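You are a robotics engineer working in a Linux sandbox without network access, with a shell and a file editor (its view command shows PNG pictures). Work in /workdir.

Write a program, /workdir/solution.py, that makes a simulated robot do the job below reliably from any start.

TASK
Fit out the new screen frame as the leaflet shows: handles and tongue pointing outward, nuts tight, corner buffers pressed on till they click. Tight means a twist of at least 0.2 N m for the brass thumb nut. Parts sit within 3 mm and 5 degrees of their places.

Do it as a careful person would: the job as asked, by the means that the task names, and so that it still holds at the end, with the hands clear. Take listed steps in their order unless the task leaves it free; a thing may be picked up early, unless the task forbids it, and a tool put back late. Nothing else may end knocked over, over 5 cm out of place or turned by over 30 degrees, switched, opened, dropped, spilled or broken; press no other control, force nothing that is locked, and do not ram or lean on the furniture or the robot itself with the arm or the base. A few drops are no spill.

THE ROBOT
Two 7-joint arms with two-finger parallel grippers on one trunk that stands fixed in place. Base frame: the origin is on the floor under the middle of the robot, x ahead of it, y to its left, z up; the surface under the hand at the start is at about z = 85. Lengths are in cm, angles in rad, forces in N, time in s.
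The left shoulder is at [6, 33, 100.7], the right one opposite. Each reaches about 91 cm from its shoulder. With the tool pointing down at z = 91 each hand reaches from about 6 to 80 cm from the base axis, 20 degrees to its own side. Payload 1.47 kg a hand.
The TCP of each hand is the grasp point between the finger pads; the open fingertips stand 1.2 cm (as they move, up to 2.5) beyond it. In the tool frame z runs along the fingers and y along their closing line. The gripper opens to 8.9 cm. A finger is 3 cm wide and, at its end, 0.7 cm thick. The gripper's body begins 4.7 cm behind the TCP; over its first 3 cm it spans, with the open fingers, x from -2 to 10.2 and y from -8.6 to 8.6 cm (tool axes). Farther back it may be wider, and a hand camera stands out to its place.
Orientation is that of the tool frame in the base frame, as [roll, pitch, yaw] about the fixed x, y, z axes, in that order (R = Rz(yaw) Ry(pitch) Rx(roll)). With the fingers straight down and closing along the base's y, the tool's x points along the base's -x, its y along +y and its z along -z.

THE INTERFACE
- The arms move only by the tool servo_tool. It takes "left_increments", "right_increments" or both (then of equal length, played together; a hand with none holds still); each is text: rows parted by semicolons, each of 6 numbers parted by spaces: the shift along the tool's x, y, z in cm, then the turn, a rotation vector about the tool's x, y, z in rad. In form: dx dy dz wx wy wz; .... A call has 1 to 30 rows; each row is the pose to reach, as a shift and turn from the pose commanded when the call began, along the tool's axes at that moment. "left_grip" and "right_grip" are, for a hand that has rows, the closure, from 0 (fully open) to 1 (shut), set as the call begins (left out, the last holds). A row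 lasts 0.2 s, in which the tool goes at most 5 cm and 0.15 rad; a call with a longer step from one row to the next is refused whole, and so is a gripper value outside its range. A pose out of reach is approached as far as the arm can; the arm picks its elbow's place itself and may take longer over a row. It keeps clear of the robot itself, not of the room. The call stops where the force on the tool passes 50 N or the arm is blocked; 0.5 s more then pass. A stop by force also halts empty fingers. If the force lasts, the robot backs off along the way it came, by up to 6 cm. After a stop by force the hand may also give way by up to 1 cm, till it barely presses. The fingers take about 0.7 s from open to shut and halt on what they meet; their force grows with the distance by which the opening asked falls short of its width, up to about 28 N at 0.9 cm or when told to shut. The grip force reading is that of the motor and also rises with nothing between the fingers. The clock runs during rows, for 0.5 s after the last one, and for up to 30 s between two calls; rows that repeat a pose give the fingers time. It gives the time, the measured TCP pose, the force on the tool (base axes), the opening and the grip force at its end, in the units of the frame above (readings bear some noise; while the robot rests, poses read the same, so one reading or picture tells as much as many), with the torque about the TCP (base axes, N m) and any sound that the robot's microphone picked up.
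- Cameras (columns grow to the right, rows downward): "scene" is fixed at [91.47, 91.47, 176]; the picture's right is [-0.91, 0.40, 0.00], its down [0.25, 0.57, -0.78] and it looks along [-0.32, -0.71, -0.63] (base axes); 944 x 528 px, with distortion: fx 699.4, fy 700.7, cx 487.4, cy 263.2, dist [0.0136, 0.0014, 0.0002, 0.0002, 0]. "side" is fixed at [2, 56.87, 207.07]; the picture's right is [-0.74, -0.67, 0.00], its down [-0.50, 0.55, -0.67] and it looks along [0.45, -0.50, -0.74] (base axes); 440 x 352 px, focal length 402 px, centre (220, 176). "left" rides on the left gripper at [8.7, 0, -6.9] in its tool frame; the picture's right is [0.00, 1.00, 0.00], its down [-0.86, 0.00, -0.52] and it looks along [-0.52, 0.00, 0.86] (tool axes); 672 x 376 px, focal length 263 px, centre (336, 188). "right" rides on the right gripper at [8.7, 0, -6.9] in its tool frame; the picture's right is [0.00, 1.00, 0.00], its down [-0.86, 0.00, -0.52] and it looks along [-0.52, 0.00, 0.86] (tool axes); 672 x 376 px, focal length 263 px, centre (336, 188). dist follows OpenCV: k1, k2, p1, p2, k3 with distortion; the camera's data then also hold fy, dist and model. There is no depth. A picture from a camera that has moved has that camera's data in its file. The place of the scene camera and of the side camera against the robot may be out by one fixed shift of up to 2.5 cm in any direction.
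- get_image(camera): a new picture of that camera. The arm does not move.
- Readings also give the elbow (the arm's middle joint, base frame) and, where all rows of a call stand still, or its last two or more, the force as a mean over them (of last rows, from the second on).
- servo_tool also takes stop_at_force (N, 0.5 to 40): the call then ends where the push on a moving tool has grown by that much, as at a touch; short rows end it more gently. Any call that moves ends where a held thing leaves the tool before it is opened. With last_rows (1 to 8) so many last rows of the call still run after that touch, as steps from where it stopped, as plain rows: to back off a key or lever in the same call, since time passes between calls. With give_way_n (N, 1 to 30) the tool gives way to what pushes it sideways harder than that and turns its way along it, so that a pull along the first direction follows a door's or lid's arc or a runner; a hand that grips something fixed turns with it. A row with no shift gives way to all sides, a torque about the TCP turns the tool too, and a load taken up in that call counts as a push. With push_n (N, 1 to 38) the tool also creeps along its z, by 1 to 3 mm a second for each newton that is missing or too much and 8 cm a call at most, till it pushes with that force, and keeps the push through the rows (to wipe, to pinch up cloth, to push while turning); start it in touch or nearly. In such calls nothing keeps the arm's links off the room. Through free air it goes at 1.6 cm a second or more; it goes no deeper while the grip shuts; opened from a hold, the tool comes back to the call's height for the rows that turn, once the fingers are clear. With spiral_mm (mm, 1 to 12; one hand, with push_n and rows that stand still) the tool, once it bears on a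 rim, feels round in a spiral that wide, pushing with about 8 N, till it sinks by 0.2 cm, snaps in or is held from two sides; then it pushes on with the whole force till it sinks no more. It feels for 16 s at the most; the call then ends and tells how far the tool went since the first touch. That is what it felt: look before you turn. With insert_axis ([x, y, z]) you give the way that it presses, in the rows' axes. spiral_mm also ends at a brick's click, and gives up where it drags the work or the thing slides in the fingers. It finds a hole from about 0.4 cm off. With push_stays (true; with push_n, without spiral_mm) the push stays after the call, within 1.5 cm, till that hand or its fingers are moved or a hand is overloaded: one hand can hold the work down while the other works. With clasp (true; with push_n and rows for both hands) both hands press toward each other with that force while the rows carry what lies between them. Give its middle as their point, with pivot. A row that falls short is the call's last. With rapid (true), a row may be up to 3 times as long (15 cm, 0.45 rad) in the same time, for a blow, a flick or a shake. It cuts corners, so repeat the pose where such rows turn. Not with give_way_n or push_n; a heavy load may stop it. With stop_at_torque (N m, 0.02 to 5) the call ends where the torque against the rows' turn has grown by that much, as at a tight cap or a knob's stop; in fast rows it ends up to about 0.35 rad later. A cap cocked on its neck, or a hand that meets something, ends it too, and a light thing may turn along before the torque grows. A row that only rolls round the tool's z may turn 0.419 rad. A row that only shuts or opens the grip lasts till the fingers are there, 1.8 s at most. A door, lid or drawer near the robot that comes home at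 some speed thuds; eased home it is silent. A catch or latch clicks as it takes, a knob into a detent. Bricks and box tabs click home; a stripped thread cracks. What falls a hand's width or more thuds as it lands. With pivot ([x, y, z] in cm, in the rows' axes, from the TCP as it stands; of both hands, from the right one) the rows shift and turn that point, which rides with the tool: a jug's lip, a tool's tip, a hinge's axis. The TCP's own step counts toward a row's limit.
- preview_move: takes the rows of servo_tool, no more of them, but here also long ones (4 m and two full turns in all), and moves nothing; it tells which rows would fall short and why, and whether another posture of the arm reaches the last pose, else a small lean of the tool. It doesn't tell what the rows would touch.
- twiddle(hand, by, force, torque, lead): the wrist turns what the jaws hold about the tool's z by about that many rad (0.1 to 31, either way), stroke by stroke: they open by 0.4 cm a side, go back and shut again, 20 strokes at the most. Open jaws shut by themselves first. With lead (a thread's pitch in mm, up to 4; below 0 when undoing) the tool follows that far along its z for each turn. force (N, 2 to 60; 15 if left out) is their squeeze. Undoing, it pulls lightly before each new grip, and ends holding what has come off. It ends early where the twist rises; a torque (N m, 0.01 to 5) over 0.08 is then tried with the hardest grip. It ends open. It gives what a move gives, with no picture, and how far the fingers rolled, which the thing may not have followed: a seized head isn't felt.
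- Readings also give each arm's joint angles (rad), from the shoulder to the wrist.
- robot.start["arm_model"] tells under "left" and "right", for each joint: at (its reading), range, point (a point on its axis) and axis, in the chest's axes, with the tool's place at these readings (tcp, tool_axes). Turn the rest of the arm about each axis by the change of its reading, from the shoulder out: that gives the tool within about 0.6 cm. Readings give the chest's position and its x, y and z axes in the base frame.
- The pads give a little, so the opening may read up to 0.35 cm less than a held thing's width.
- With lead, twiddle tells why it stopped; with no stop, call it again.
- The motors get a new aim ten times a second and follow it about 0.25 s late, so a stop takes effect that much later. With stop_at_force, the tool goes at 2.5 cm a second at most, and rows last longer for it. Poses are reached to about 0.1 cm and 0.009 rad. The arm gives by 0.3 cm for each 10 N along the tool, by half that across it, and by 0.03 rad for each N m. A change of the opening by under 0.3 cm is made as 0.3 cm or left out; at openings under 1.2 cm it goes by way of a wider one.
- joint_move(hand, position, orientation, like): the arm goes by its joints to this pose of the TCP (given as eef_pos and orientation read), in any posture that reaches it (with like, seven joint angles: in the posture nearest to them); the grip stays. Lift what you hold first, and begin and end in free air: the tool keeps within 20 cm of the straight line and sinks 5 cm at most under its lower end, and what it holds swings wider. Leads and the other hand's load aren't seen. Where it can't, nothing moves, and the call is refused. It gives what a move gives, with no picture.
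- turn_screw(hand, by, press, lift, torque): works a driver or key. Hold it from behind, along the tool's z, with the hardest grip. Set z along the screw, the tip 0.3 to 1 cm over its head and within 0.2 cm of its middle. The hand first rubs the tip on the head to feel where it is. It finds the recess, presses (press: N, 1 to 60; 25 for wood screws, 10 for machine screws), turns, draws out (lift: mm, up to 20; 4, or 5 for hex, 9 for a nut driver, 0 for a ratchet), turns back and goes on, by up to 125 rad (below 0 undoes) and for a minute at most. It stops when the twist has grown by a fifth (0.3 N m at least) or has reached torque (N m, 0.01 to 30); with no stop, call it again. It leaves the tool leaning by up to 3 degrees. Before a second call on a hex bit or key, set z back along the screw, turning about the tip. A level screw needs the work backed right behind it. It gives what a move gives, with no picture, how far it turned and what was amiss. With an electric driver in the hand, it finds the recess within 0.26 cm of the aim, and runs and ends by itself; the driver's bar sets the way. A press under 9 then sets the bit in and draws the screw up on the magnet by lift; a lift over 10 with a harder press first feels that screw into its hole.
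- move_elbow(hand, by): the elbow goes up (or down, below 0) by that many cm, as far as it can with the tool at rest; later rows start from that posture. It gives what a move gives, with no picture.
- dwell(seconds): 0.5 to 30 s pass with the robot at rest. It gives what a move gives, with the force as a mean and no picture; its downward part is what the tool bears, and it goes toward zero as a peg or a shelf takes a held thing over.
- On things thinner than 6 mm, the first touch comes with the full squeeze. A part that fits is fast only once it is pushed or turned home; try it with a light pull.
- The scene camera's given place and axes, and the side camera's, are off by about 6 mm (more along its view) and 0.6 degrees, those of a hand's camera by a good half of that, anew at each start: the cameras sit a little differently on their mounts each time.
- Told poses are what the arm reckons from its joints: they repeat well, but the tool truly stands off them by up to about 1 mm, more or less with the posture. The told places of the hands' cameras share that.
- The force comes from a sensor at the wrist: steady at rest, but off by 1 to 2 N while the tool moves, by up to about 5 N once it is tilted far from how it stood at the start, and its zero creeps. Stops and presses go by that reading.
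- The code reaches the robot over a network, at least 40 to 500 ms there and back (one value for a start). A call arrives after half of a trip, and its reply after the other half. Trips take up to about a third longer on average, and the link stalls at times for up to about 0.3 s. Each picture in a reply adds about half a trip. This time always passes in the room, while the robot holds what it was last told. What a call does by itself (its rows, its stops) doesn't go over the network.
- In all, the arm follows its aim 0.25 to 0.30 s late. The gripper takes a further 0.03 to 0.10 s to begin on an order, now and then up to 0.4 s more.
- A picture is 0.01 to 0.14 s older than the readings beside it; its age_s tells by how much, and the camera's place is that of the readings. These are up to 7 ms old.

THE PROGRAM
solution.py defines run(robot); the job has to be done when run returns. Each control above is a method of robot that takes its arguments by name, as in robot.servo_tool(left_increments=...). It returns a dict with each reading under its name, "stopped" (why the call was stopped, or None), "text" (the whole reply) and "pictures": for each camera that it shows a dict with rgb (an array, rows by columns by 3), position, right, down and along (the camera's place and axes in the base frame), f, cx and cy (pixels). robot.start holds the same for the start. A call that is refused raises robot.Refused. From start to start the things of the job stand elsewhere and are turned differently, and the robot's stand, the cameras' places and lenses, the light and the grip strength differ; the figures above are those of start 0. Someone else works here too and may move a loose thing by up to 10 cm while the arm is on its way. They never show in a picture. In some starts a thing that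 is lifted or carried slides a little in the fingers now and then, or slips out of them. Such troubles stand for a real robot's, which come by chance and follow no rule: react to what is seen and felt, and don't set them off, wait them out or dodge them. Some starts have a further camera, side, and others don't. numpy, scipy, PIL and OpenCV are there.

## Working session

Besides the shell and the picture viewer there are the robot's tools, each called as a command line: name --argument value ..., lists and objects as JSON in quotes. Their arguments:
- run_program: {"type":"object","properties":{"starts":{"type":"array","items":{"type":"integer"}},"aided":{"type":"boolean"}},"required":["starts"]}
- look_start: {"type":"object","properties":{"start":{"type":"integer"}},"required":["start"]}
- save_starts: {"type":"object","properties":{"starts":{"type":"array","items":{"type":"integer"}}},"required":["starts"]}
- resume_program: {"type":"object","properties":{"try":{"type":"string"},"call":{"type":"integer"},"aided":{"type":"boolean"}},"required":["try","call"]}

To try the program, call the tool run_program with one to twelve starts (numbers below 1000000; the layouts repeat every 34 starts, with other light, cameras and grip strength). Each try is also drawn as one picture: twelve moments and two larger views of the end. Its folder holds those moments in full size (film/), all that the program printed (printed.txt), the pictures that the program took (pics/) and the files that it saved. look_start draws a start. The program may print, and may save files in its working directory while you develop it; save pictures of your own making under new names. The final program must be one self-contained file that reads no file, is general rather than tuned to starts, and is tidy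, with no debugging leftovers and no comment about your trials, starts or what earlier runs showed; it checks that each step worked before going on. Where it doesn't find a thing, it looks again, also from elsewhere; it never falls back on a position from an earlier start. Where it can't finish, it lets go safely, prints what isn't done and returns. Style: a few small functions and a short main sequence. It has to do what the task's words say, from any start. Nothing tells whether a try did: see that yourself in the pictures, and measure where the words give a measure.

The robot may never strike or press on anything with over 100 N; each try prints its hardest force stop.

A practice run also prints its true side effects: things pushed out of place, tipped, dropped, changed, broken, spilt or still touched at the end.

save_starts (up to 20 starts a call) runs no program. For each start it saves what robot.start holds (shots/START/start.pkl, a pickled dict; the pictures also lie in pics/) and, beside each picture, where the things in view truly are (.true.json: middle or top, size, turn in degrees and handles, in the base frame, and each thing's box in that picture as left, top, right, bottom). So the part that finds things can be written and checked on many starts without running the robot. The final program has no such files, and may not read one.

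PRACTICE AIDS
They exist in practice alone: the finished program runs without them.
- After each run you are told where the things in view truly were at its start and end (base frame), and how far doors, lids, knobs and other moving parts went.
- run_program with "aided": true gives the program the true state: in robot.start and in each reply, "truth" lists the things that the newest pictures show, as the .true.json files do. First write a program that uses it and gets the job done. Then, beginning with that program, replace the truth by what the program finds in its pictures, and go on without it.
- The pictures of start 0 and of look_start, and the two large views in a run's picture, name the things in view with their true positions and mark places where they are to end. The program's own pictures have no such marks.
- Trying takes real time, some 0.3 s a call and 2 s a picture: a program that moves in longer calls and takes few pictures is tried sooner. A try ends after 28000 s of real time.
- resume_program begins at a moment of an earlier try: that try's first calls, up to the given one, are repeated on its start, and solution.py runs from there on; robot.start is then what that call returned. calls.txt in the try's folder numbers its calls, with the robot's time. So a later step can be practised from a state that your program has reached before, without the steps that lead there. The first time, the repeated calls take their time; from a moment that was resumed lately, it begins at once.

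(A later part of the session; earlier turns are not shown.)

run_program --starts '[46,47,48,49,50,51,53,54,55,57]' --aided true

```text
start 46: the program ran to its end; ended at 1453 s after 751 calls; force stops 0; side effects: none; picture: runs/029_start46/film.png
truly, at the start (base frame, cm): screen handle middle [74.0, 32.5, 87.6], turned -90.0 degrees; screen handle middle [74.0, 22.2, 87.6], turned -90.0 degrees; register tongue middle [75.8, -25.0, 86.8], turned 180.0 degrees; brass thumb nut middle [67.0, -19.0, 87.0], turned -90.0 degrees; brass thumb nut middle [67.0, -25.0, 87.0], turned -90.0 degrees; brass thumb nut middle [67.0, -31.0, 87.0], turned -90.0 degrees; corner buffer middle [61.0, 34.5, 87.8], turned -90.0 degrees; corner buffer middle [61.0, -19.0, 87.8], turned -90.0 degrees; corner buffer middle [61.0, -25.0, 87.8], turned -90.0 degrees; corner buffer middle [61.0, -31.0, 87.8], turned -90.0 degrees; front panel of the first station middle [42.7, -68.2, 85.0], its own corners [[38.8, -52.5, 85.0], [38.4, -82.5, 85.0], [49.0, -84.9, 85.0], [50.2, -53.1, 85.0]], 100% lying open; small squeegee middle [53.7, 57.0, 88.4], turned -90.0 degrees; first near register stop middle [19.2, -69.6, 84.3], slid to 0.0 (shut -4.0, open 4.0); middle panel of the first station middle [58.9, -69.7, 85.0], its own corners [[55.0, -54.2, 85.0], [54.7, -84.0, 85.0], [65.1, -86.0, 85.0], [66.4, -55.0, 85.0]], 100% lying open
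truly, at the end (base frame, cm): screen handle middle [67.5, 14.3, 89.2], turned 90.0 degrees; screen handle middle [67.4, -12.3, 89.2], turned -90.0 degrees; register tongue middle [56.0, 1.0, 89.2], turned 180.0 degrees; brass thumb nut middle [58.2, 1.0, 90.6], turned -146.0 degrees; brass thumb nut middle [55.2, -1.8, 87.0], turned -158.0 degrees; brass thumb nut middle [67.4, -10.3, 90.6], turned -99.0 degrees; corner buffer middle [61.0, 34.5, 87.8], turned -90.0 degrees; corner buffer middle [61.0, -19.0, 87.8], turned -90.0 degrees; corner buffer middle [61.0, -25.0, 87.8], turned -90.0 degrees; corner buffer middle [61.0, -31.0, 87.8], turned -90.0 degrees; small squeegee middle [53.7, 57.0, 88.4], turned -90.0 degrees; front panel of the first station middle [42.7, -68.2, 85.0], its own corners [[38.8, -52.5, 85.0], [38.4, -82.5, 85.0], [49.0, -84.9, 85.0], [50.2, -53.1, 85.0]], 100% lying open; first near wing screw middle [18.8, -69.6, 87.5], turned to 0.0 degrees (shut 0.0, open 180.0); middle panel of the first station middle [58.9, -69.7, 85.0], its own corners [[55.0, -54.2, 85.0], [54.7, -84.0, 85.0], [65.1, -86.0, 85.0], [66.4, -55.0, 85.0]], 100% lying open; sample screen middle [72.5, 57.0, 86.3], turned -90.0 degrees; first near register stop middle [19.2, -69.6, 84.3], slid to 0.0 (shut -4.0, open 4.0)
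truly, parts that move: first near register stop slides from -40 (shut) to 40 (open) mm: 0 at the start, 0 to 0 on the way, 0 at the end; first near wing screw turns from 0 (shut) to 180 (open) degrees: 0 at the start, 0 to 0 on the way, 0 at the end
307 Trying again: test drop of handle
417 Trying again: test drop of tongue
600 Trying again: test drop of nut
968 Trying again: the nut is no longer there
1018 Trying again: the fingers met something
1078 Trying again: the fingers met something
1134 Trying again: the fingers met something
1194 Trying again: the fingers met something
1248 Trying again: the nut is no longer there
1295 Trying again: the nut is no longer there
1345 Trying again: the fingers met something
1391 Trying again: the fingers met something
1445 Trying again: the nut is no longer there
1445 Stopped: the nut could not be fitted. Not done: left nut, far left buffer, far right buffer, near right buffer, near left buffer.

start 47: the program ran to its end; ended at 2086 s after 1049 calls; force stops 0; side effects: none; picture: runs/029_start47/film.png
truly, at the start (base frame, cm): screen handle middle [74.0, 32.5, 87.6], turned -90.0 degrees; screen handle middle [74.0, 22.2, 87.6], turned -90.0 degrees; register tongue middle [75.8, -25.0, 86.8], turned 180.0 degrees; brass thumb nut middle [67.0, -19.0, 87.0], turned -90.0 degrees; brass thumb nut middle [67.0, -25.0, 87.0], turned -90.0 degrees; brass thumb nut middle [67.0, -31.0, 87.0], turned -90.0 degrees; corner buffer middle [61.0, 34.5, 87.8], turned -90.0 degrees; corner buffer middle [61.0, -19.0, 87.8], turned -90.0 degrees; corner buffer middle [61.0, -25.0, 87.8], turned -90.0 degrees; corner buffer middle [61.0, -31.0, 87.8], turned -90.0 degrees; front panel of the first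 station middle [42.7, -68.2, 85.0], its own corners [[38.8, -52.5, 85.0], [38.4, -82.5, 85.0], [49.0, -84.9, 85.0], [50.2, -53.1, 85.0]], 100% lying open; first near register stop middle [19.2, -69.6, 84.3], slid to 0.0 (shut -4.0, open 4.0); middle panel of the first station middle [58.9, -69.7, 85.0], its own corners [[55.0, -54.2, 85.0], [54.7, -84.0, 85.0], [65.1, -86.0, 85.0], [66.4, -55.0, 85.0]], 100% lying open; screen parts board middle [65.0, 1.0, 86.0], turned -90.0 degrees; new screen frame middle [67.5, 1.0, 88.3], turned -90.0 degrees
truly, at the end (base frame, cm): screen handle middle [67.5, 14.3, 89.2], turned 90.0 degrees; screen handle middle [67.5, -12.3, 89.2], turned -90.0 degrees; register tongue middle [56.0, 1.0, 89.2], turned -180.0 degrees; brass thumb nut middle [58.2, 1.0, 90.6], turned -72.0 degrees; brass thumb nut middle [67.5, -10.3, 90.6], turned -110.0 degrees; brass thumb nut middle [65.1, -16.1, 87.0], turned -76.0 degrees; corner buffer middle [61.0, 34.5, 87.8], turned -90.0 degrees; corner buffer middle [61.0, -19.0, 87.8], turned -90.0 degrees; corner buffer middle [61.0, -25.0, 87.8], turned -90.0 degrees; corner buffer middle [61.0, -31.0, 87.8], turned -90.0 degrees; small squeegee middle [53.7, 57.0, 88.4], turned -90.0 degrees; front panel of the first station middle [42.7, -68.2, 85.0], its own corners [[38.8, -52.5, 85.0], [38.4, -82.5, 85.0], [49.0, -84.9, 85.0], [50.2, -53.1, 85.0]], 100% lying open; first near wing screw middle [18.8, -69.6, 87.5], turned to 0.0 degrees (shut 0.0, open 180.0); middle panel of the first station middle [58.9, -69.7, 85.0], its own corners [[55.0, -54.2, 85.0], [54.7, -84.0, 85.0], [65.1, -86.0, 85.0], [66.4, -55.0, 85.0]], 100% lying open; sample screen middle [72.5, 57.0, 86.3], turned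 -90.0 degrees; first near register stop middle [19.2, -69.6, 84.3], slid to 0.0 (shut -4.0, open 4.0)
truly, parts that move: first near register stop slides from -40 (shut) to 40 (open) mm: 0 at the start, 0 to 0 on the way, 0 at the end; first near wing screw turns from 0 (shut) to 180 (open) degrees: 0 at the start, 0 to 0 on the way, 0 at the end
335 Trying again: test drop of handle
413 Trying again: test drop of tongue
586 Trying again: stopped in row 5 (right hand): the held thing left the tool; the commanded pose is now the measured one
638 Trying again: test drop of nut
926 Trying again: stopped in row 5 (right hand): the held thing left the tool; the commanded pose is now the measured one
970 Trying again: the fingers met something
1013 Trying again: the nut is no longer there
1172 Trying again: the fingers met something
1324 Trying again: no loose nut is to be seen
1536 Trying again: no loose nut is to be seen
1726 Trying again: no loose nut is to be seen
1876 Trying again: no loose nut is to be seen
2076 Trying again: no loose nut is to be seen
2076 Stopped: the nut could not be fitted. Not done: left nut, far left buffer, far right buffer, near right buffer, near left buffer.

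start 48: the program ran to its end; ended at 790 s after 457 calls; force stops 0; side effects: none; picture: runs/029_start48/film.png
truly, at the start (base frame, cm): screen handle middle [74.0, 32.5, 87.6], turned -90.0 degrees; screen handle middle [74.0, 22.2, 87.6], turned -90.0 degrees; register tongue middle [75.8, -25.0, 86.8], turned 180.0 degrees; brass thumb nut middle [67.0, -19.0, 87.0], turned -90.0 degrees; brass thumb nut middle [67.0, -25.0, 87.0], turned -90.0 degrees; brass thumb nut middle [67.0, -31.0, 87.0], turned -90.0 degrees; corner buffer middle [61.0, 34.5, 87.8], turned -90.0 degrees; corner buffer middle [61.0, -19.0, 87.8], turned -90.0 degrees; corner buffer middle [61.0, -25.0, 87.8], turned -90.0 degrees; corner buffer middle [61.0, -31.0, 87.8], turned -90.0 degrees; small squeegee middle [53.7, 57.0, 88.4], turned -90.0 degrees
truly, at the end (base frame, cm): screen handle middle [67.5, 14.4, 89.2], turned 90.0 degrees; screen handle middle [70.9, 6.0, 88.2], turned -78.0 degrees; register tongue middle [75.8, -25.0, 86.8], turned 180.0 degrees; brass thumb nut middle [67.0, -19.0, 87.0], turned -90.0 degrees; brass thumb nut middle [67.0, -25.0, 87.0], turned -90.0 degrees; brass thumb nut middle [67.0, -31.0, 87.0], turned -90.0 degrees; corner buffer middle [61.0, 34.5, 87.8], turned -90.0 degrees; corner buffer middle [61.0, -19.0, 87.8], turned -90.0 degrees; corner buffer middle [61.0, -25.0, 87.8], turned -90.0 degrees; corner buffer middle [61.0, -31.0, 87.8], turned -90.0 degrees; small squeegee middle [53.7, 57.0, 88.4], turned -90.0 degrees; front panel of the first station middle [42.7, -68.2, 85.0], its own corners [[38.8, -52.5, 85.0], [38.4, -82.5, 85.0], [49.0, -84.9, 85.0], [50.2, -53.1, 85.0]], 100% lying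 open; first near wing screw middle [18.8, -69.6, 87.5], turned to 0.0 degrees (shut 0.0, open 180.0); middle panel of the first station middle [58.9, -69.7, 85.0], its own corners [[55.0, -54.2, 85.0], [54.7, -84.0, 85.0], [65.1, -86.0, 85.0], [66.4, -55.0, 85.0]], 100% lying open; sample screen middle [72.5, 57.0, 86.3], turned -90.0 degrees; first near register stop middle [19.2, -69.6, 84.3], slid to 0.0 (shut -4.0, open 4.0)
truly, parts that move: first near wing screw turns from 0 (shut) to 180 (open) degrees: 0 at the start, 0 to 0 on the way, 0 at the end; first near register stop slides from -40 (shut) to 40 (open) mm: 0 at the start, 0 to 0 on the way, 0 at the end
317 Trying again: test drop of handle
358 Trying again: the fingers met something
405 Trying again: the fingers met something
443 Trying again: the fingers met something
485 Trying again: the fingers met something
566 Trying again: the fingers met something
611 Trying again: the fingers met something
657 Trying again: the fingers met something
698 Trying again: the fingers met something
780 Trying again: the fingers met something
780 Stopped: the handle could not be fitted. Not done: right handle, tongue, right nut, tongue's nut, left nut, far left buffer, far right buffer, near ri

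start 49: the program ran to its end; ended at 969 s after 516 calls; force stops 0; side effects: none; picture: runs/029_start49/film.png
truly, at the start (base frame, cm): screen handle middle [74.0, 32.5, 87.6], turned -90.0 degrees; screen handle middle [74.0, 22.2, 87.6], turned -90.0 degrees; register tongue middle [75.8, -25.0, 86.8], turned 180.0 degrees; brass thumb nut middle [67.0, -19.0, 87.0], turned -90.0 degrees; brass thumb nut middle [67.0, -25.0, 87.0], turned -90.0 degrees; brass thumb nut middle [67.0, -31.0, 87.0], turned -90.0 degrees; corner buffer middle [61.0, 34.5, 87.8], turned -90.0 degrees; corner buffer middle [61.0, -19.0, 87.8], turned -90.0 degrees; corner buffer middle [61.0, -25.0, 87.8], turned -90.0 degrees; corner buffer middle [61.0, -31.0, 87.8], turned -90.0 degrees; front panel of the first station middle [42.7, -68.2, 85.0], its own corners [[38.8, -52.5, 85.0], [38.4, -82.5, 85.0], [49.0, -84.9, 85.0], [50.2, -53.1, 85.0]], 100% lying open; first near wing screw middle [18.8, -69.6, 87.5], turned to 0.0 degrees (shut 0.0, open 180.0); first near register stop middle [19.2, -69.6, 84.3], slid to 0.0 (shut -4.0, open 4.0); small squeegee middle [53.7, 57.0, 88.4], turned -90.0 degrees; middle panel of the first station middle [58.9, -69.7, 85.0], its own corners [[55.0, -54.2, 85.0], [54.7, -84.0, 85.0], [65.1, -86.0, 85.0], [66.4, -55.0, 85.0]], 100% lying open
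truly, at the end (base frame, cm): screen handle middle [67.5, 14.2, 89.2], turned 90.0 degrees; screen handle middle [67.5, -12.3, 89.2], turned -90.0 degrees; register tongue middle [56.0, 1.0, 89.2], turned -180.0 degrees; brass thumb nut middle [67.0, -19.0, 87.0], turned -90.0 degrees; brass thumb nut middle [63.8, -16.9, 87.0], turned -60.0 degrees; brass thumb nut middle [67.0, -31.0, 87.0], turned -90.0 degrees; corner buffer middle [61.0, 34.5, 87.8], turned -90.0 degrees; corner buffer middle [61.0, -19.0, 87.8], turned -90.0 degrees; corner buffer middle [61.0, -25.0, 87.8], turned -90.0 degrees; corner buffer middle [61.0, -31.0, 87.8], turned -90.0 degrees; small squeegee middle [53.7, 57.0, 88.4], turned -90.0 degrees; front panel of the first station middle [42.7, -68.2, 85.0], its own corners [[38.8, -52.5, 85.0], [38.4, -82.5, 85.0], [49.0, -84.9, 85.0], [50.2, -53.1, 85.0]], 100% lying open; first near wing screw middle [18.8, -69.6, 87.5], turned to 0.0 degrees (shut 0.0, open 180.0); middle panel of the first station middle [58.9, -69.7, 85.0], its own corners [[55.0, -54.2, 85.0], [54.7, -84.0, 85.0], [65.1, -86.0, 85.0], [66.4, -55.0, 85.0]], 100% lying open; sample screen middle [72.5, 57.0, 86.3], turned -90.0 degrees; first near register stop middle [19.2, -69.6, 84.3], slid to 0.0 (shut -4.0, open 4.0)
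truly, parts that move: first near wing screw turns from 0 (shut) to 180 (open) degrees: 0 at the start, 0 to 0 on the way, 0 at the end; first near register stop slides from -40 (shut) to 40 (open) mm: 0 at the start, 0 to 0 on the way, 0 at the end
334 Trying again: stopped in row 4 (left hand): the held thing left the tool; the commanded pose is now the measured one
413 Trying again: test drop of tongue
581 Trying again: test drop of nut
620 Trying again: the fingers met something
664 Trying again: the fingers met something
705 Trying again: the fingers met something
749 Trying again: the fingers met something
793 Trying again: the fingers met something
835 Trying again: the fingers met something
877 Trying again: the fingers met something
922 Trying again: the fingers met something
960 Trying again: the fingers met something
960 Stopped: the nut could not be fitted. Not done: right nut, tongue's nut, left nut, far left buffer, far right buffer, near right buffer, near left buf

start 50: the program ran to its end; ended at 1301 s after 738 calls; force stops 0; side effects: none; picture: runs/029_start50/film.png
truly, at the start (base frame, cm): screen handle middle [74.0, 32.5, 87.6], turned -90.0 degrees; screen handle middle [74.0, 22.2, 87.6], turned -90.0 degrees; register tongue middle [75.8, -25.0, 86.8], turned 180.0 degrees; brass thumb nut middle [67.0, -19.0, 87.0], turned -90.0 degrees; brass thumb nut middle [67.0, -25.0, 87.0], turned -90.0 degrees; brass thumb nut middle [67.0, -31.0, 87.0], turned -90.0 degrees; corner buffer middle [61.0, 34.5, 87.8], turned -90.0 degrees; corner buffer middle [61.0, -19.0, 87.8], turned -90.0 degrees; corner buffer middle [61.0, -25.0, 87.8], turned -90.0 degrees; corner buffer middle [61.0, -31.0, 87.8], turned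 -90.0 degrees; small squeegee middle [53.7, 57.0, 88.4], turned -90.0 degrees
truly, at the end (base frame, cm): screen handle middle [67.4, 14.3, 89.2], turned 90.0 degrees; screen handle middle [67.5, -12.3, 89.2], turned -90.0 degrees; register tongue middle [56.0, 1.0, 89.2], turned -180.0 degrees; brass thumb nut middle [67.5, 12.3, 90.6], turned -148.0 degrees; brass thumb nut middle [58.2, 1.0, 90.6], turned -165.0 degrees; brass thumb nut middle [67.5, -10.3, 90.6], turned -112.0 degrees; corner buffer middle [76.8, 12.3, 90.2], turned -120.0 degrees; corner buffer middle [58.2, -10.3, 90.2], turned -69.0 degrees; corner buffer middle [58.2, 12.3, 90.2], turned -104.0 degrees; corner buffer middle [76.8, -10.3, 90.2], turned -78.0 degrees; small squeegee middle [53.7, 57.0, 88.4], turned -90.0 degrees; front panel of the first station middle [42.7, -68.2, 85.0], its own corners [[38.8, -52.5, 85.0], [38.4, -82.5, 85.0], [49.0, -84.9, 85.0], [50.2, -53.1, 85.0]], 100% lying open; first near wing screw middle [18.8, -69.6, 87.5], turned to 0.0 degrees (shut 0.0, open 180.0); middle panel of the first station middle [58.9, -69.7, 85.0], its own corners [[55.0, -54.2, 85.0], [54.7, -84.0, 85.0], [65.1, -86.0, 85.0], [66.4, -55.0, 85.0]], 100% lying open; sample screen middle [72.5, 57.0, 86.3], turned -90.0 degrees; first near register stop middle [19.2, -69.6, 84.3], slid to 0.0 (shut -4.0, open 4.0)
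truly, parts that move: first near wing screw turns from 0 (shut) to 180 (open) degrees: 0 at the start, 0 to 0 on the way, 0 at the end; first near register stop slides from -40 (shut) to 40 (open) mm: 0 at the start, 0 to 0 on the way, 0 at the end
301 Trying again: test drop of handle
413 Trying again: test drop of tongue
498 Trying again: test drop of nut
640 Trying again: the nut is no longer there
1171 Trying again: test drop of buffer
1295 The frame is fitted out.

start 51: the program ran to its end; ended at 1507 s after 843 calls; force stops 0; side effects: none; picture: runs/029_start51/film.png
truly, at the start (base frame, cm): screen handle middle [74.0, 32.5, 87.6], turned -90.0 degrees; screen handle middle [74.0, 22.2, 87.6], turned -90.0 degrees; register tongue middle [75.8, -25.0, 86.8], turned 180.0 degrees; brass thumb nut middle [67.0, -19.0, 87.0], turned -90.0 degrees; brass thumb nut middle [67.0, -25.0, 87.0], turned -90.0 degrees; brass thumb nut middle [67.0, -31.0, 87.0], turned -90.0 degrees; corner buffer middle [61.0, 34.5, 87.8], turned -90.0 degrees; corner buffer middle [61.0, -19.0, 87.8], turned -90.0 degrees; corner buffer middle [61.0, -25.0, 87.8], turned -90.0 degrees; corner buffer middle [61.0, -31.0, 87.8], turned -90.0 degrees; front panel of the first station middle [42.7, -68.2, 85.0], its own corners [[38.8, -52.5, 85.0], [38.4, -82.5, 85.0], [49.0, -84.9, 85.0], [50.2, -53.1, 85.0]], 100% lying open; first near register stop middle [19.2, -69.6, 84.3], slid to 0.0 (shut -4.0, open 4.0); middle panel of the first station middle [58.9, -69.7, 85.0], its own corners [[55.0, -54.2, 85.0], [54.7, -84.0, 85.0], [65.1, -86.0, 85.0], [66.4, -55.0, 85.0]], 100% lying open; screen parts board middle [65.0, 1.0, 86.0], turned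 -90.0 degrees; new screen frame middle [67.5, 1.0, 88.3], turned -90.0 degrees
truly, at the end (base frame, cm): screen handle middle [67.4, 14.3, 89.2], turned 90.0 degrees; screen handle middle [67.4, -12.2, 89.2], turned -90.0 degrees; register tongue middle [56.0, 1.1, 89.2], turned 180.0 degrees; brass thumb nut middle [67.4, 12.3, 90.6], turned -143.0 degrees; brass thumb nut middle [67.4, -10.3, 90.6], turned -104.0 degrees; brass thumb nut middle [58.1, 1.1, 90.6], turned -165.0 degrees; corner buffer middle [76.7, 12.3, 90.2], turned -97.0 degrees; corner buffer middle [58.1, -10.2, 90.2], turned -74.0 degrees; corner buffer middle [76.7, -10.3, 90.2], turned -77.0 degrees; corner buffer middle [58.1, 12.4, 90.2], turned 117.0 degrees; small squeegee middle [53.7, 57.0, 88.4], turned -90.0 degrees; front panel of the first station middle [42.7, -68.2, 85.0], its own corners [[38.8, -52.5, 85.0], [38.4, -82.5, 85.0], [49.0, -84.9, 85.0], [50.2, -53.1, 85.0]], 100% lying open; first near wing screw middle [18.8, -69.6, 87.5], turned to 0.0 degrees (shut 0.0, open 180.0); middle panel of the first station middle [58.9, -69.7, 85.0], its own corners [[55.0, -54.2, 85.0], [54.7, -84.0, 85.0], [65.1, -86.0, 85.0], [66.4, -55.0, 85.0]], 100% lying open; sample screen middle [72.5, 57.0, 86.3], turned -90.0 degrees; first near register stop middle [19.2, -69.6, 84.3], slid to 0.0 (shut -4.0, open 4.0)
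truly, parts that move: first near register stop slides from -40 (shut) to 40 (open) mm: 0 at the start, 0 to 0 on the way, 0 at the end; first near wing screw turns from 0 (shut) to 180 (open) degrees: 0 at the start, 0 to 0 on the way, 0 at the end
416 Trying again: test drop of handle
628 Trying again: test drop of tongue
812 Trying again: test drop of nut
1385 Trying again: test drop of buffer
1501 The frame is fitted out.

start 53: the program ran to its end; ended at 1208 s after 597 calls; force stops 0; side effects: none; picture: runs/029_start53/film.png
truly, at the start (base frame, cm): screen handle middle [74.0, 32.5, 87.6], turned -90.0 degrees; screen handle middle [74.0, 22.2, 87.6], turned -90.0 degrees; register tongue middle [75.8, -25.0, 86.8], turned 180.0 degrees; brass thumb nut middle [67.0, -19.0, 87.0], turned -90.0 degrees; brass thumb nut middle [67.0, -25.0, 87.0], turned -90.0 degrees; brass thumb nut middle [67.0, -31.0, 87.0], turned -90.0 degrees; corner buffer middle [61.0, 34.5, 87.8], turned -90.0 degrees; corner buffer middle [61.0, -19.0, 87.8], turned -90.0 degrees; corner buffer middle [61.0, -25.0, 87.8], turned -90.0 degrees; corner buffer middle [61.0, -31.0, 87.8], turned -90.0 degrees; front panel of the first station middle [42.7, -68.2, 85.0], its own corners [[38.8, -52.4, 85.0], [38.4, -82.5, 85.0], [49.0, -84.9, 85.0], [50.2, -53.0, 85.0]], 100% lying open; first near register stop middle [19.3, -69.6, 84.3], slid to 0.0 (shut -4.0, open 4.0); middle panel of the first station middle [59.0, -69.7, 85.0], its own corners [[55.0, -54.1, 85.0], [54.7, -84.0, 85.0], [65.1, -86.0, 85.0], [66.4, -55.0, 85.0]], 100% lying open; screen parts board middle [65.0, 1.0, 86.0], turned -90.0 degrees; new screen frame middle [67.5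, 1.0, 88.3], turned -90.0 degrees
truly, at the end (base frame, cm): screen handle middle [67.6, 14.2, 89.2], turned 90.0 degrees; screen handle middle [67.6, -12.3, 89.2], turned -90.0 degrees; register tongue middle [56.1, 1.0, 89.2], turned 180.0 degrees; brass thumb nut middle [67.0, -19.0, 87.0], turned -90.0 degrees; brass thumb nut middle [68.7, -13.4, 87.4], turned 180.0 degrees; brass thumb nut middle [67.0, -31.0, 87.0], turned -90.0 degrees; corner buffer middle [61.0, 34.5, 87.8], turned -90.0 degrees; corner buffer middle [61.0, -19.0, 87.8], turned -90.0 degrees; corner buffer middle [61.0, -25.0, 87.8], turned -90.0 degrees; corner buffer middle [61.0, -31.0, 87.8], turned -90.0 degrees; small squeegee middle [53.7, 57.0, 88.4], turned -90.0 degrees; front panel of the first station middle [42.7, -68.2, 85.0], its own corners [[38.8, -52.4, 85.0], [38.4, -82.5, 85.0], [49.0, -84.9, 85.0], [50.2, -53.0, 85.0]], 100% lying open; first near wing screw middle [18.8, -69.6, 87.5], turned to 0.0 degrees (shut 0.0, open 180.0); middle panel of the first station middle [59.0, -69.7, 85.0], its own corners [[55.0, -54.1, 85.0], [54.7, -84.0, 85.0], [65.1, -86.0, 85.0], [66.4, -55.0, 85.0]], 100% lying open; sample screen middle [72.5, 57.0, 86.3], turned -90.0 degrees; first near register stop middle [19.3, -69.6, 84.3], slid to 0.0 (shut -4.0, open 4.0)
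truly, parts that move: first near register stop slides from -40 (shut) to 40 (open) mm: 0 at the start, 0 to 0 on the way, 0 at the end; first near wing screw turns from 0 (shut) to 180 (open) degrees: 0 at the start, 0 to 0 on the way, 0 at the end
325 Trying again: test drop of handle
438 Trying again: test drop of tongue
573 Trying again: test drop of nut
614 Trying again: the fingers met something
657 Trying again: the fingers met something
812 Trying again: the fingers met something
860 Trying again: the fingers met something
906 Trying again: the fingers met something
1062 Trying again: the fingers met something
1109 Trying again: the fingers met something
1156 Trying again: the fingers met something
1198 Trying again: the fingers met something
1198 Stopped: the nut could not be fitted. Not done: right nut, tongue's nut, left nut, far left buffer, far right buffer, near right buffer, near left buf

start 54: the program ran to its end; ended at 1449 s after 832 calls; force stops 0; side effects: none; picture: runs/029_start54/film.png
truly, at the start (base frame, cm): screen handle middle [74.0, 32.5, 87.6], turned -90.0 degrees; screen handle middle [74.0, 22.2, 87.6], turned -90.0 degrees; register tongue middle [75.8, -25.0, 86.8], turned 180.0 degrees; brass thumb nut middle [67.0, -19.0, 87.0], turned -90.0 degrees; brass thumb nut middle [67.0, -25.0, 87.0], turned -90.0 degrees; brass thumb nut middle [67.0, -31.0, 87.0], turned -90.0 degrees; corner buffer middle [61.0, 34.5, 87.8], turned -90.0 degrees; corner buffer middle [61.0, -19.0, 87.8], turned -90.0 degrees; corner buffer middle [61.0, -25.0, 87.8], turned -90.0 degrees; corner buffer middle [61.0, -31.0, 87.8], turned -90.0 degrees; front panel of the first station middle [42.7, -68.2, 85.0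], its own corners [[38.8, -52.5, 85.0], [38.4, -82.5, 85.0], [49.0, -84.9, 85.0], [50.2, -53.1, 85.0]], 100% lying open; first near wing screw middle [18.8, -69.6, 87.5], turned to 0.0 degrees (shut 0.0, open 180.0); first near register stop middle [19.2, -69.6, 84.3], slid to 0.0 (shut -4.0, open 4.0); middle panel of the first station middle [58.9, -69.7, 85.0], its own corners [[55.0, -54.2, 85.0], [54.7, -84.0, 85.0], [65.1, -86.0, 85.0], [66.4, -55.0, 85.0]], 100% lying open; screen parts board middle [65.0, 1.0, 86.0], turned -90.0 degrees; new screen frame middle [67.5, 1.0, 88.3], turned -90.0 degrees
truly, at the end (base frame, cm): screen handle middle [67.4, 14.2, 89.2], turned 90.0 degrees; screen handle middle [67.5, -12.3, 89.2], turned -90.0 degrees; register tongue middle [56.0, 1.0, 89.2], turned -180.0 degrees; brass thumb nut middle [67.4, 12.3, 90.6], turned -131.0 degrees; brass thumb nut middle [67.4, -10.3, 90.6], turned 14.0 degrees; brass thumb nut middle [58.1, 1.0, 90.6], turned -85.0 degrees; corner buffer middle [58.1, 12.3, 90.2], turned -109.0 degrees; corner buffer middle [76.7, 12.3, 90.2], turned 161.0 degrees; corner buffer middle [76.7, -10.3, 90.2], turned -83.0 degrees; corner buffer middle [58.1, -10.3, 90.2], turned -64.0 degrees; front panel of the first station middle [42.7, -68.2, 85.0], its own corners [[38.8, -52.5, 85.0], [38.4, -82.5, 85.0], [49.0, -84.9, 85.0], [50.2, -53.1, 85.0]], 100% lying open; first near wing screw middle [18.8, -69.6, 87.5], turned to 0.0 degrees (shut 0.0, open 180.0); middle panel of the first station middle [58.9, -69.7, 85.0], its own corners [[55.0, -54.2, 85.0], [54.7, -84.0, 85.0], [65.1, -86.0, 85.0], [66.4, -55.0, 85.0]], 100% lying open; sample screen middle [72.5, 57.0, 86.3], turned -90.0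 degrees; first near register stop middle [19.2, -69.6, 84.3], slid to 0.0 (shut -4.0, open 4.0)
truly, parts that move: first near wing screw turns from 0 (shut) to 180 (open) degrees: 0 at the start, 0 to 0 on the way, 0 at the end; first near register stop slides from -40 (shut) to 40 (open) mm: 0 at the start, 0 to 0 on the way, 0 at the end
366 Trying again: test drop of handle
498 Trying again: test drop of tongue
621 Trying again: the nut has not caught the thread
631 Trying again: test drop of nut
1106 Trying again: the buffer is no longer there
1160 Trying again: test drop of buffer
1255 Trying again: the buffer has shifted in the fingers
1444 The frame is fitted out.

start 55: the program ran to its end; ended at 1573 s after 863 calls; force stops 0; side effects: none; picture: runs/029_start55/film.png
truly, at the start (base frame, cm): screen handle middle [74.0, 32.5, 87.6], turned -90.0 degrees; screen handle middle [74.0, 22.2, 87.6], turned -90.0 degrees; register tongue middle [75.8, -25.0, 86.8], turned 180.0 degrees; brass thumb nut middle [67.0, -19.0, 87.0], turned -90.0 degrees; brass thumb nut middle [67.0, -25.0, 87.0], turned -90.0 degrees; brass thumb nut middle [67.0, -31.0, 87.0], turned -90.0 degrees; corner buffer middle [61.0, 34.5, 87.8], turned -90.0 degrees; corner buffer middle [61.0, -19.0, 87.8], turned -90.0 degrees; corner buffer middle [61.0, -25.0, 87.8], turned -90.0 degrees; corner buffer middle [61.0, -31.0, 87.8], turned -90.0 degrees; front panel of the first station middle [42.7, -68.2, 85.0], its own corners [[38.8, -52.5, 85.0], [38.4, -82.5, 85.0], [49.0, -84.9, 85.0], [50.2, -53.1, 85.0]], 100% lying open; small squeegee middle [53.7, 57.0, 88.4], turned -90.0 degrees; first near register stop middle [19.2, -69.6,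 84.3], slid to 0.0 (shut -4.0, open 4.0); middle panel of the first station middle [58.9, -69.7, 85.0], its own corners [[55.0, -54.2, 85.0], [54.7, -84.0, 85.0], [65.1, -86.0, 85.0], [66.4, -55.0, 85.0]], 100% lying open; sample screen middle [72.5, 57.0, 86.3], turned -90.0 degrees
truly, at the end (base frame, cm): screen handle middle [67.5, 14.3, 89.2], turned 90.0 degrees; screen handle middle [67.5, -12.2, 89.2], turned -90.0 degrees; register tongue middle [56.0, 1.0, 89.2], turned -180.0 degrees; brass thumb nut middle [67.5, 12.3, 90.6], turned -139.0 degrees; brass thumb nut middle [67.5, -10.3, 90.6], turned -105.0 degrees; brass thumb nut middle [58.2, 1.0, 90.6], turned -6.0 degrees; corner buffer middle [76.8, 12.4, 90.2], turned -89.0 degrees; corner buffer middle [58.2, 12.3, 90.2], turned -87.0 degrees; corner buffer middle [76.8, -10.2, 90.2], turned -87.0 degrees; corner buffer middle [58.2, -10.3, 90.2], turned -61.0 degrees; small squeegee middle [53.7, 57.0, 88.4], turned -90.0 degrees; front panel of the first station middle [42.7, -68.2, 85.0], its own corners [[38.8, -52.5, 85.0], [38.4, -82.5, 85.0], [49.0, -84.9, 85.0], [50.2, -53.1, 85.0]], 100% lying open; first near wing screw middle [18.8, -69.6, 87.5], turned to 0.0 degrees (shut 0.0, open 180.0); middle panel of the first station middle [58.9, -69.7, 85.0], its own corners [[55.0, -54.2, 85.0], [54.7, -84.0, 85.0], [65.1, -86.0, 85.0], [66.4, -55.0, 85.0]], 100% lying open; sample screen middle [72.5, 57.0, 86.3], turned -90.0 degrees; first near register stop middle [19.2, -69.6, 84.3], slid to 0.0 (shut -4.0, open 4.0)
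truly, parts that move: first near register stop slides from -40 (shut) to 40 (open) mm: 0 at the start, 0 to 0 on the way, 0 at the end; first near wing screw turns from 0 (shut) to 180 (open) degrees: 0 at the start, 0 to 0 on the way, 0 at the end
499 Trying again: test drop of handle
610 Trying again: test drop of tongue
639 Trying again: the tongue is no longer there
707 Trying again: the tongue is no longer there
901 Trying again: test drop of nut
1400 Trying again: test drop of buffer
1567 The frame is fitted out.

start 57: the program ran to its end; ended at 1243 s after 670 calls; force stops 0; side effects: none; picture: runs/029_start57/film.png
truly, at the start (base frame, cm): screen handle middle [74.0, 32.5, 87.6], turned -90.0 degrees; screen handle middle [74.0, 22.2, 87.6], turned -90.0 degrees; register tongue middle [75.8, -25.0, 86.8], turned 180.0 degrees; brass thumb nut middle [67.0, -19.0, 87.0], turned -90.0 degrees; brass thumb nut middle [67.0, -25.0, 87.0], turned -90.0 degrees; brass thumb nut middle [67.0, -31.0, 87.0], turned -90.0 degrees; corner buffer middle [61.0, 34.5, 87.8], turned -90.0 degrees; corner buffer middle [61.0, -19.0, 87.8], turned -90.0 degrees; corner buffer middle [61.0, -25.0, 87.8], turned -90.0 degrees; corner buffer middle [61.0, -31.0, 87.8], turned -90.0 degrees; front panel of the first station middle [42.7, -68.2, 85.0], its own corners [[38.8, -52.5, 85.0], [38.4, -82.5, 85.0], [49.0, -84.9, 85.0], [50.2, -53.1, 85.0]], 100% lying open; small squeegee middle [53.7, 57.0, 88.4], turned -90.0 degrees; first near register stop middle [19.2, -69.6, 84.3], slid to 0.0 (shut -4.0, open 4.0); middle panel of the first station middle [58.9, -69.7, 85.0], its own corners [[55.0, -54.2, 85.0], [54.7, -84.0, 85.0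], [65.1, -86.0, 85.0], [66.4, -55.0, 85.0]], 100% lying open
truly, at the end (base frame, cm): screen handle middle [67.6, 14.3, 89.2], turned 90.0 degrees; screen handle middle [67.6, -12.3, 89.2], turned -90.0 degrees; register tongue middle [56.1, 1.0, 89.2], turned -180.0 degrees; brass thumb nut middle [67.0, -19.1, 87.0], turned -89.0 degrees; brass thumb nut middle [64.0, -17.1, 87.0], turned -67.0 degrees; brass thumb nut middle [67.6, -10.3, 90.6], turned -104.0 degrees; corner buffer middle [61.0, 34.5, 87.8], turned -90.0 degrees; corner buffer middle [61.0, -19.0, 87.8], turned -90.0 degrees; corner buffer middle [61.0, -25.0, 87.8], turned -90.0 degrees; corner buffer middle [61.0, -31.0, 87.8], turned -90.0 degrees; small squeegee middle [53.7, 57.0, 88.4], turned -90.0 degrees; front panel of the first station middle [42.7, -68.2, 85.0], its own corners [[38.8, -52.5, 85.0], [38.4, -82.5, 85.0], [49.0, -84.9, 85.0], [50.2, -53.1, 85.0]], 100% lying open; first near wing screw middle [18.8, -69.6, 87.5], turned to 0.0 degrees (shut 0.0, open 180.0); middle panel of the first station middle [58.9, -69.7, 85.0], its own corners [[55.0, -54.2, 85.0], [54.7, -84.0, 85.0], [65.1, -86.0, 85.0], [66.4, -55.0, 85.0]], 100% lying open; sample screen middle [72.5, 57.0, 86.3], turned -90.0 degrees; first near register stop middle [19.2, -69.6, 84.3], slid to 0.0 (shut -4.0, open 4.0)
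truly, parts that move: first near register stop slides from -40 (shut) to 40 (open) mm: 0 at the start, 0 to 0 on the way, 0 at the end; first near wing screw turns from 0 (shut) to 180 (open) degrees: 0 at the start, 0 to 0 on the way, 0 at the end
334 Trying again: test drop of handle
411 Trying again: test drop of tongue
482 Trying again: test drop of nut
867 Trying again: the fingers met something
903 Trying again: the fingers met something
941 Trying again: the fingers met something
981 Trying again: the fingers met something
1025 Trying again: the fingers met something
1072 Trying again: the fingers met something
1115 Trying again: the fingers met something
1153 Trying again: the fingers met something
1192 Trying again: the fingers met something
1233 Trying again: the fingers met something
1233 Stopped: the nut could not be fitted. Not done: tongue's nut, left nut, far left buffer, far right buffer, near right buffer, near left buffer.
```

```bash
cd /workdir; for s in 46 47 48 49 53 57; do echo "== $s"; grep -E "^####|^DROP|^== plan.*tilt [1-9]|^== plan.*False|Traceback|Error" runs/029_start$s/log.txt | grep -v "test drop" | cut -c1-130 | head -24; done
```

```text
== 46
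DROP handle natural [69.5 19.4 92.6]
== plan handle left cost 3.1 gc 0.0 w 3.2 lean 5 [69.3 19.1 87.8] tilt 14 sl 18 tw 1.2 -> [67.6 12.2 88.6] cpu 0.1
DROP tongue natural [59.1 -0.2 92.7]
== plan tongue right cost 6.7 gc 0.0 w 8.0 lean 35 [61.7 -0.4 87.5] tilt 42 sl 7 tw -0.6 -> [58.2  1.  88.7] cpu 0.1
DROP nut forced [57.9  0.8 92.8]
== plan nut right cost 64.1 gc 3.3 w 2.6 lean 0 [55.3 -1.7 86.3] tilt 4 sl 4 tw -0.6 -> False cpu 3.4
#### Trying again: the nut is no longer there
== plan nut left cost 66.4 gc 0.0 w 2.6 lean 40 [55.3 -1.7 86.3] tilt 5 sl 45 tw 0.7 -> False cpu 3.3
#### Trying again: the fingers met something
== plan nut left cost 66.6 gc 3.3 w 2.6 lean 0 [55.3 -1.7 86.3] tilt 5 sl 5 tw -2.5 -> False cpu 3.6
#### Trying again: the fingers met something
== plan nut left cost 68.6 gc 2.5 w 2.6 lean 60 [55.3 -1.7 86.3] tilt 5 sl 65 tw 0.7 -> False cpu 3.5
#### Trying again: the fingers met something
== plan nut left cost 69.5 gc 5.7 w 2.6 lean -15 [55.3 -1.7 86.3] tilt 5 sl 20 tw -2.5 -> False cpu 3.5
#### Trying again: the fingers met something
== plan nut left cost 71.6 gc 2.4 w 2.6 lean -15 [55.3 -1.7 86.3] tilt 4 sl 12 tw 0.6 -> False cpu 3.3
#### Trying again: the nut is no longer there
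== plan nut right cost 72.8 gc 5.7 w 2.6 lean -15 [55.3 -1.7 86.3] tilt 5 sl 11 tw -0.6 -> False cpu 3.3
#### Trying again: the nut is no longer there
== plan nut left cost 70.4 gc 5.7 w 2.6 lean 15 [55.3 -1.7 86.3] tilt 5 sl 19 tw 0.4 -> False cpu 3.1
#### Trying again: the fingers met something
== plan nut right cost 70.4 gc 2.4 w 2.6 lean 15 [55.3 -1.7 86.3] tilt 5 sl 10 tw 2.6 -> False cpu 3.5
#### Trying again: the fingers met something
== plan nut left cost 78.7 gc 2.5 w 2.6 lean 0 [55.3 -1.8 86.3] tilt 0 sl 0 tw 0.6 -> False cpu 3.5
== 47
DROP handle natural [70.   3.3 92.7]
DROP tongue natural [ 67.5 -11.3  92.7]
== plan tongue right cost 2.2 gc 0.0 w 8.0 lean 0 [ 67.3 -13.3  89.6] tilt 11 sl 11 tw -0.4 -> [58.2  0.9 88.7] cpu 0.1
#### Trying again: stopped in row 5 (right hand): the held thing left the tool; the commanded pose is now the measured one
DROP nut forced [ 63.2 -18.5  92.9]
== plan nut right cost 31.4 gc 5.0 w 2.6 lean 0 [ 67.  -19.   86.3] tilt 0 sl 0 tw -0.4 -> False cpu 3.4
== plan nut right cost 48.1 gc 14.5 w 2.6 lean 90 [ 64.9 -18.3  87.5] tilt 88 sl 10 tw -2.4 -> False cpu 1.4
#### Trying again: stopped in row 5 (right hand): the held thing left the tool; the commanded pose is now the measured one
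== plan nut right cost 26.4 gc 0.0 w 2.6 lean 0 [ 65.  -16.6  86.3] tilt 0 sl 0 tw -0.4 -> False cpu 2.2
#### Trying again: the fingers met something
== plan nut right cost 28.4 gc 0.0 w 2.6 lean 0 [ 65.  -16.6  86.3] tilt 0 sl 0 tw 2.7 -> False cpu 2.2
#### Trying again: the nut is no longer there
== plan nut right cost 43.4 gc 11.9 w 2.6 lean 60 [ 65.1 -17.1  86.8] tilt 62 sl 25 tw 1.0 -> False cpu 2.0
#### Trying again: the fingers met something
#### Trying again: no loose nut is to be seen
#### Trying again: no loose nut is to be seen
#### Trying again: no loose nut is to be seen
#### Trying again: no loose nut is to be seen
#### Trying again: no loose nut is to be seen
#### Stopped: the nut could not be fitted. Not done: left nut, far left buffer, far right buffer, near right buffer, near left buf
== 48
DROP handle natural [71.5 11.1 92.6]
== plan handle right cost 65.7 gc 3.5 w 3.2 lean 30 [70.6  7.9 87.5] tilt 13 sl 43 tw -0.4 -> False cpu 1.8
#### Trying again: the fingers met something
== plan handle left cost 67.2 gc 4.3 w 3.2 lean 15 [70.6  7.9 87.5] tilt 13 sl 28 tw 0.6 -> False cpu 1.0
#### Trying again: the fingers met something
== plan handle left cost 73.9 gc 4.9 w 3.2 lean 0 [70.6  7.9 87.5] tilt 13 sl 13 tw 0.6 -> False cpu 1.0
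#### Trying again: the fingers met something
== plan handle right cost 80.0 gc 0.0 w 3.2 lean 35 [70.6  7.9 87.5] tilt 13 sl 48 tw -0.4 -> [ 67.5 -10.3  88.6] cpu 1.0
#### Trying again: the fingers met something
== plan handle left cost 75.9 gc 4.9 w 3.2 lean 0 [70.6  7.9 87.5] tilt 13 sl 13 tw -2.6 -> False cpu 1.0
#### Trying again: the fingers met something
== plan handle right cost 81.9 gc 4.5 w 3.2 lean 45 [70.6  7.9 87.5] tilt 13 sl 58 tw -0.4 -> False cpu 1.0
#### Trying again: the fingers met something
== plan handle left cost 81.8 gc 4.9 w 3.2 lean 0 [70.6  7.9 87.6] tilt 13 sl 13 tw 0.6 -> False cpu 0.9
#### Trying again: the fingers met something
== plan handle right cost 83.1 gc 0.0 w 3.2 lean 15 [70.6  7.9 87.5] tilt 13 sl 28 tw -0.4 -> [ 67.5 -10.3  88.6] cpu 1.1
#### Trying again: the fingers met something
== plan handle left cost 83.8 gc 4.9 w 3.2 lean 0 [70.6  7.9 87.5] tilt 13 sl 13 tw -2.6 -> False cpu 1.0
#### Trying again: the fingers met something
#### Stopped: the handle could not be fitted. Not done: right handle, tongue, right nut, tongue's nut, left nut, far left buffer, 
== 49
#### Trying again: stopped in row 4 (left hand): the held thing left the tool; the commanded pose is now the measured one
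DROP tongue natural [59.4 -0.6 92.7]
== plan tongue right cost 58.2 gc 35.2 w 8.0 lean 180 [64.4 -0.5 87.7] tilt 179 sl 1 tw -0.4 -> False cpu 2.3
== plan tongue left cost 44.6 gc 18.8 w 8.0 lean 120 [53.4  1.  88.1] tilt 148 sl 28 tw 0.6 -> False cpu 1.6
DROP nut forced [ 67.  -17.1  92.8]
== plan nut right cost 102.7 gc 33.6 w 2.6 lean 165 [ 63.8 -16.8  87.9] tilt 179 sl 15 tw -0.3 -> False cpu 1.7
#### Trying again: the fingers met something
== plan nut right cost 101.8 gc 33.6 w 2.6 lean 165 [ 63.8 -16.8  87.9] tilt 179 sl 16 tw -2.5 -> False cpu 1.5
#### Trying again: the fingers met something
== plan nut right cost 104.6 gc 40.0 w 2.6 lean 180 [ 63.8 -16.8  87.9] tilt 179 sl 1 tw 0.4 -> False cpu 1.8
#### Trying again: the fingers met something
== plan nut right cost 103.8 gc 36.9 w 2.6 lean 180 [ 63.8 -16.8  87.9] tilt 179 sl 1 tw 1.2 -> False cpu 1.8
#### Trying again: the fingers met something
== plan nut right cost 105.9 gc 36.7 w 2.6 lean 180 [ 63.8 -16.8  87.9] tilt 179 sl 1 tw 2.9 -> False cpu 1.8
#### Trying again: the fingers met something
== plan nut right cost 105.6 gc 40.0 w 2.6 lean 165 [ 63.8 -16.8  87.9] tilt 179 sl 16 tw -2.7 -> False cpu 1.7
#### Trying again: the fingers met something
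== plan nut right cost 104.9 gc 35.4 w 2.6 lean 150 [ 63.8 -16.8  87.9] tilt 179 sl 31 tw -2.9 -> False cpu 1.7
#### Trying again: the fingers met something
== plan nut right cost 107.9 gc 42.4 w 2.6 lean 180 [ 63.8 -16.8  87.9] tilt 179 sl 1 tw -0.3 -> False cpu 1.7
#### Trying again: the fingers met something
== plan nut right cost 107.8 gc 40.0 w 2.6 lean 165 [ 63.8 -16.8  87.9] tilt 179 sl 14 tw 1.2 -> False cpu 1.7
#### Trying again: the fingers met something
#### Stopped: the nut could not be fitted. Not done: right nut, tongue's nut, left nut, far left buffer, far right buffer, near ri
== 53
DROP handle natural [72.  27.9 92.8]
== plan handle left cost 7.7 gc 0.0 w 3.2 lean 5 [72.  27.8 88. ] tilt 10 sl 5 tw 2.3 -> [67.4 12.3 88.7] cpu 0.1
DROP tongue natural [63.8 -6.5 92.7]
== plan tongue left cost 29.0 gc 4.8 w 3.2 lean 15 [64.7 -3.9 87. ] tilt 19 sl 24 tw -0.5 -> False cpu 2.2
DROP nut forced [ 67.1 -11.8  92.9]
== plan nut right cost 70.6 gc 3.3 w 2.6 lean 60 [ 68.7 -12.7  87.5] tilt 86 sl 26 tw -1.9 -> False cpu 1.3
#### Trying again: the fingers met something
== plan nut right cost 69.4 gc 5.7 w 2.6 lean -15 [ 68.7 -12.8  87.5] tilt 82 sl 67 tw 1.2 -> False cpu 1.2
#### Trying again: the fingers met something
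== plan nut right cost 70.9 gc 7.5 w 2.6 lean 75 [ 68.7 -12.7  87.5] tilt 86 sl 23 tw -1.8 -> False cpu 1.2
#### Trying again: the fingers met something
== plan nut right cost 71.8 gc 7.5 w 2.6 lean 75 [ 68.7 -12.7  87.4] tilt 85 sl 10 tw -1.9 -> False cpu 1.1
#### Trying again: the fingers met something
== plan nut right cost 76.5 gc 5.7 w 2.6 lean -15 [ 68.7 -12.8  87.5] tilt 82 sl 67 tw 1.3 -> False cpu 1.3
#### Trying again: the fingers met something
== plan nut right cost 76.5 gc 2.5 w 2.6 lean 60 [ 68.7 -12.7  87.5] tilt 84 sl 24 tw -1.9 -> False cpu 1.3
#### Trying again: the fingers met something
== plan nut right cost 77.7 gc 12.9 w 2.6 lean 90 [ 68.7 -12.7  87.5] tilt 86 sl 18 tw -1.9 -> False cpu 1.4
#### Trying again: the fingers met something
== plan nut right cost 72.6 gc 10.4 w 2.6 lean 90 [ 68.6 -12.7  87.5] tilt 88 sl 10 tw -1.8 -> False cpu 1.3
#### Trying again: the fingers met something
== plan nut right cost 77.8 gc 3.3 w 2.6 lean -15 [ 68.7 -12.7  87.5] tilt 82 sl 68 tw 1.1 -> False cpu 1.3
#### Trying again: the fingers met something
#### Stopped: the nut could not be fitted. Not done: right nut, tongue's nut, left nut, far left buffer, far right buffer, near ri
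== 57
DROP handle natural [71.6 11.1 92.7]
== plan handle right cost 5.0 gc 0.0 w 3.2 lean 30 [71.5 10.4 89.8] tilt 13 sl 33 tw -0.6 -> [ 67.5 -10.3  88.7] cpu 0.0
DROP tongue natural [59.5 -0.7 92.7]
== plan tongue right cost 4.0 gc 0.0 w 8.0 lean 35 [62.1 -0.9 87.3] tilt 32 sl 3 tw -0.5 -> [58.3  0.9 88.7] cpu 0.1
DROP nut forced [ 67.1 -17.4  92.9]
== plan nut right cost 100.5 gc 36.9 w 2.6 lean 180 [ 64.  -17.3  87.8] tilt 180 sl 0 tw -0.6 -> False cpu 1.7
#### Trying again: the fingers met something
== plan nut right cost 103.7 gc 36.7 w 2.6 lean 180 [ 64.  -17.3  87.9] tilt 180 sl 0 tw 0.7 -> False cpu 1.6
#### Trying again: the fingers met something
== plan nut right cost 103.7 gc 40.0 w 2.6 lean 180 [ 64.  -17.3  87.9] tilt 180 sl 0 tw 0.1 -> False cpu 1.6
#### Trying again: the fingers met something
== plan nut right cost 106.0 gc 36.7 w 2.6 lean 165 [ 64.  -17.3  87.8] tilt 180 sl 15 tw 0.1 -> False cpu 1.6
#### Trying again: the fingers met something
== plan nut right cost 106.2 gc 36.9 w 2.6 lean 180 [ 64.  -17.3  87.8] tilt 180 sl 0 tw -2.5 -> False cpu 1.8
#### Trying again: the fingers met something
== plan nut right cost 105.1 gc 36.7 w 2.6 lean 180 [ 64.  -17.3  87.9] tilt 180 sl 0 tw -2.5 -> False cpu 1.7
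#### Trying again: the fingers met something
== plan nut right cost 107.8 gc 40.0 w 2.6 lean 165 [ 64.  -17.3  87.8] tilt 179 sl 14 tw -0.7 -> False cpu 1.9
#### Trying again: the fingers met something
== plan nut right cost 101.0 gc 36.7 w 2.6 lean 180 [ 64.  -17.3  87.8] tilt 180 sl 0 tw -0.3 -> False cpu 1.9
#### Trying again: the fingers met something
== plan nut right cost 109.7 gc 40.1 w 2.6 lean 165 [ 64.  -17.3  87.9] tilt 179 sl 15 tw 0.6 -> False cpu 1.9
#### Trying again: the fingers met something
== plan nut right cost 108.9 gc 40.0 w 2.6 lean 180 [ 64.  -17.3  87.9] tilt 179 sl 1 tw 0.6 -> False cpu 1.8
```

```bash
cd /workdir; grep -l "left the tool" runs/*/log.txt | while read f; do echo "== $f"; grep -v "^####" $f | grep -B2 "left the tool" | grep -E "^ *[0-9]" | cut -c1-135; done | head -70
```

```text
== runs/017_start14/log.txt
 229.2 r grip<grasp               p [ 67.08 -30.96  89.06] e [0.17 0.08 0.03] r 0.004 f [-0.3 -0.4 -0.1] mz 0.02 w 2.66 q3 0.0 q7 0.0  
 230.9 r carry<fit_part           p [ 67.06 -30.97  94.44] e [ 0.15  0.07 -1.  ] r 0.004 f [-0.2 -0.2 -0.7] mz 0.02 w 0.00 q3 0.0 q7 0.
== runs/020_start14/log.txt
 193.8 r carry<fit_part           p [ 77.47 -24.92  94.25] e [ 0.01  0.15 -0.59] r 0.006 f [ 0.   0.2 -0.5] mz -0.01 w 0.00 q3 0.1 q7 0
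== runs/021_start35/log.txt
  97.2 l carry<fit_part           p [73.84 34.51 95.05] e [-0.05 -0.02 -0.09] r 0.002 f [ 0.1  0.1 -0.9] mz -0.01 w 3.20 q3 0.1 q7 -0.0
 102.1 l carry<fit_part           p [68.09 14.23 95.16] e [ 0.09 -0.09  0.02] r 0.008 f [ 0.2 -0.1 -0.5] mz 0.00 w 3.20 q3 0.6 q7 -2.4 
 103.1 l carry<fit_part           p [67.51 12.34 95.22] e [ 0.07 -0.05  0.08] r 0.007 f [-0.1  0.2  0. ] mz -0.01 w 0.00 q3 0.6 q7 -2.6
== runs/022_start42/log.txt
 294.6 l _exp<run                 p [73.96 24.3  95.3 ] e [ 0.02 -0.    0.01] r 0.005 f [0.8 0.  0.1] mz -0.02 w 0.00 q3 0.0 q7 0.1 sto
== runs/028_start51/log.txt
 492.6 l carry<fit_part           p [73.97 34.55 95.21] e [ 0.02 -0.01 -0.06] r 0.003 f [-0.7  0.2  0.4] mz -0.01 w 0.00 q3 0.0 q7 -0.0
== runs/028_start56/log.txt
 850.9 l carry<carry              p [52.16  7.97 94.99] e [-0.02  0.05 -0.53] r 0.000 f [ 0.4  0.1 -0.9] mz 0.01 w 0.00 q3 0.9 q7 0.2 s
== runs/029_start47/log.txt
 586.5 r carry<carry              p [ 66.94 -31.09  94.69] e [-0.01  0.   -0.89] r 0.000 f [-0.4  0.4 -0.2] mz -0.02 w 0.00 q3 0.5 q7 0
 923.8 r grip<grasp               p [ 65.25 -18.5   89.56] e [ 0.05 -0.06 -0.06] r 0.004 f [-0.2  0.4  0.6] mz -0.03 w 2.56 q3 0.2 q7 2
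 926.1 r carry<carry              p [ 65.16 -18.5   96.03] e [-0.04 -0.06 -0.04] r 0.004 f [ 0.2  0.1 -0.3] mz -0.02 w 0.00 q3 0.2 q7 2
== runs/029_start49/log.txt
 334.0 l carry<fit_part           p [72.85 24.23 95.75] e [-0.03 -0.03 -0.  ] r 0.000 f [-0.2  0.2  0.4] mz -0.01 w 0.00 q3 0.0 q7 0.3 
```

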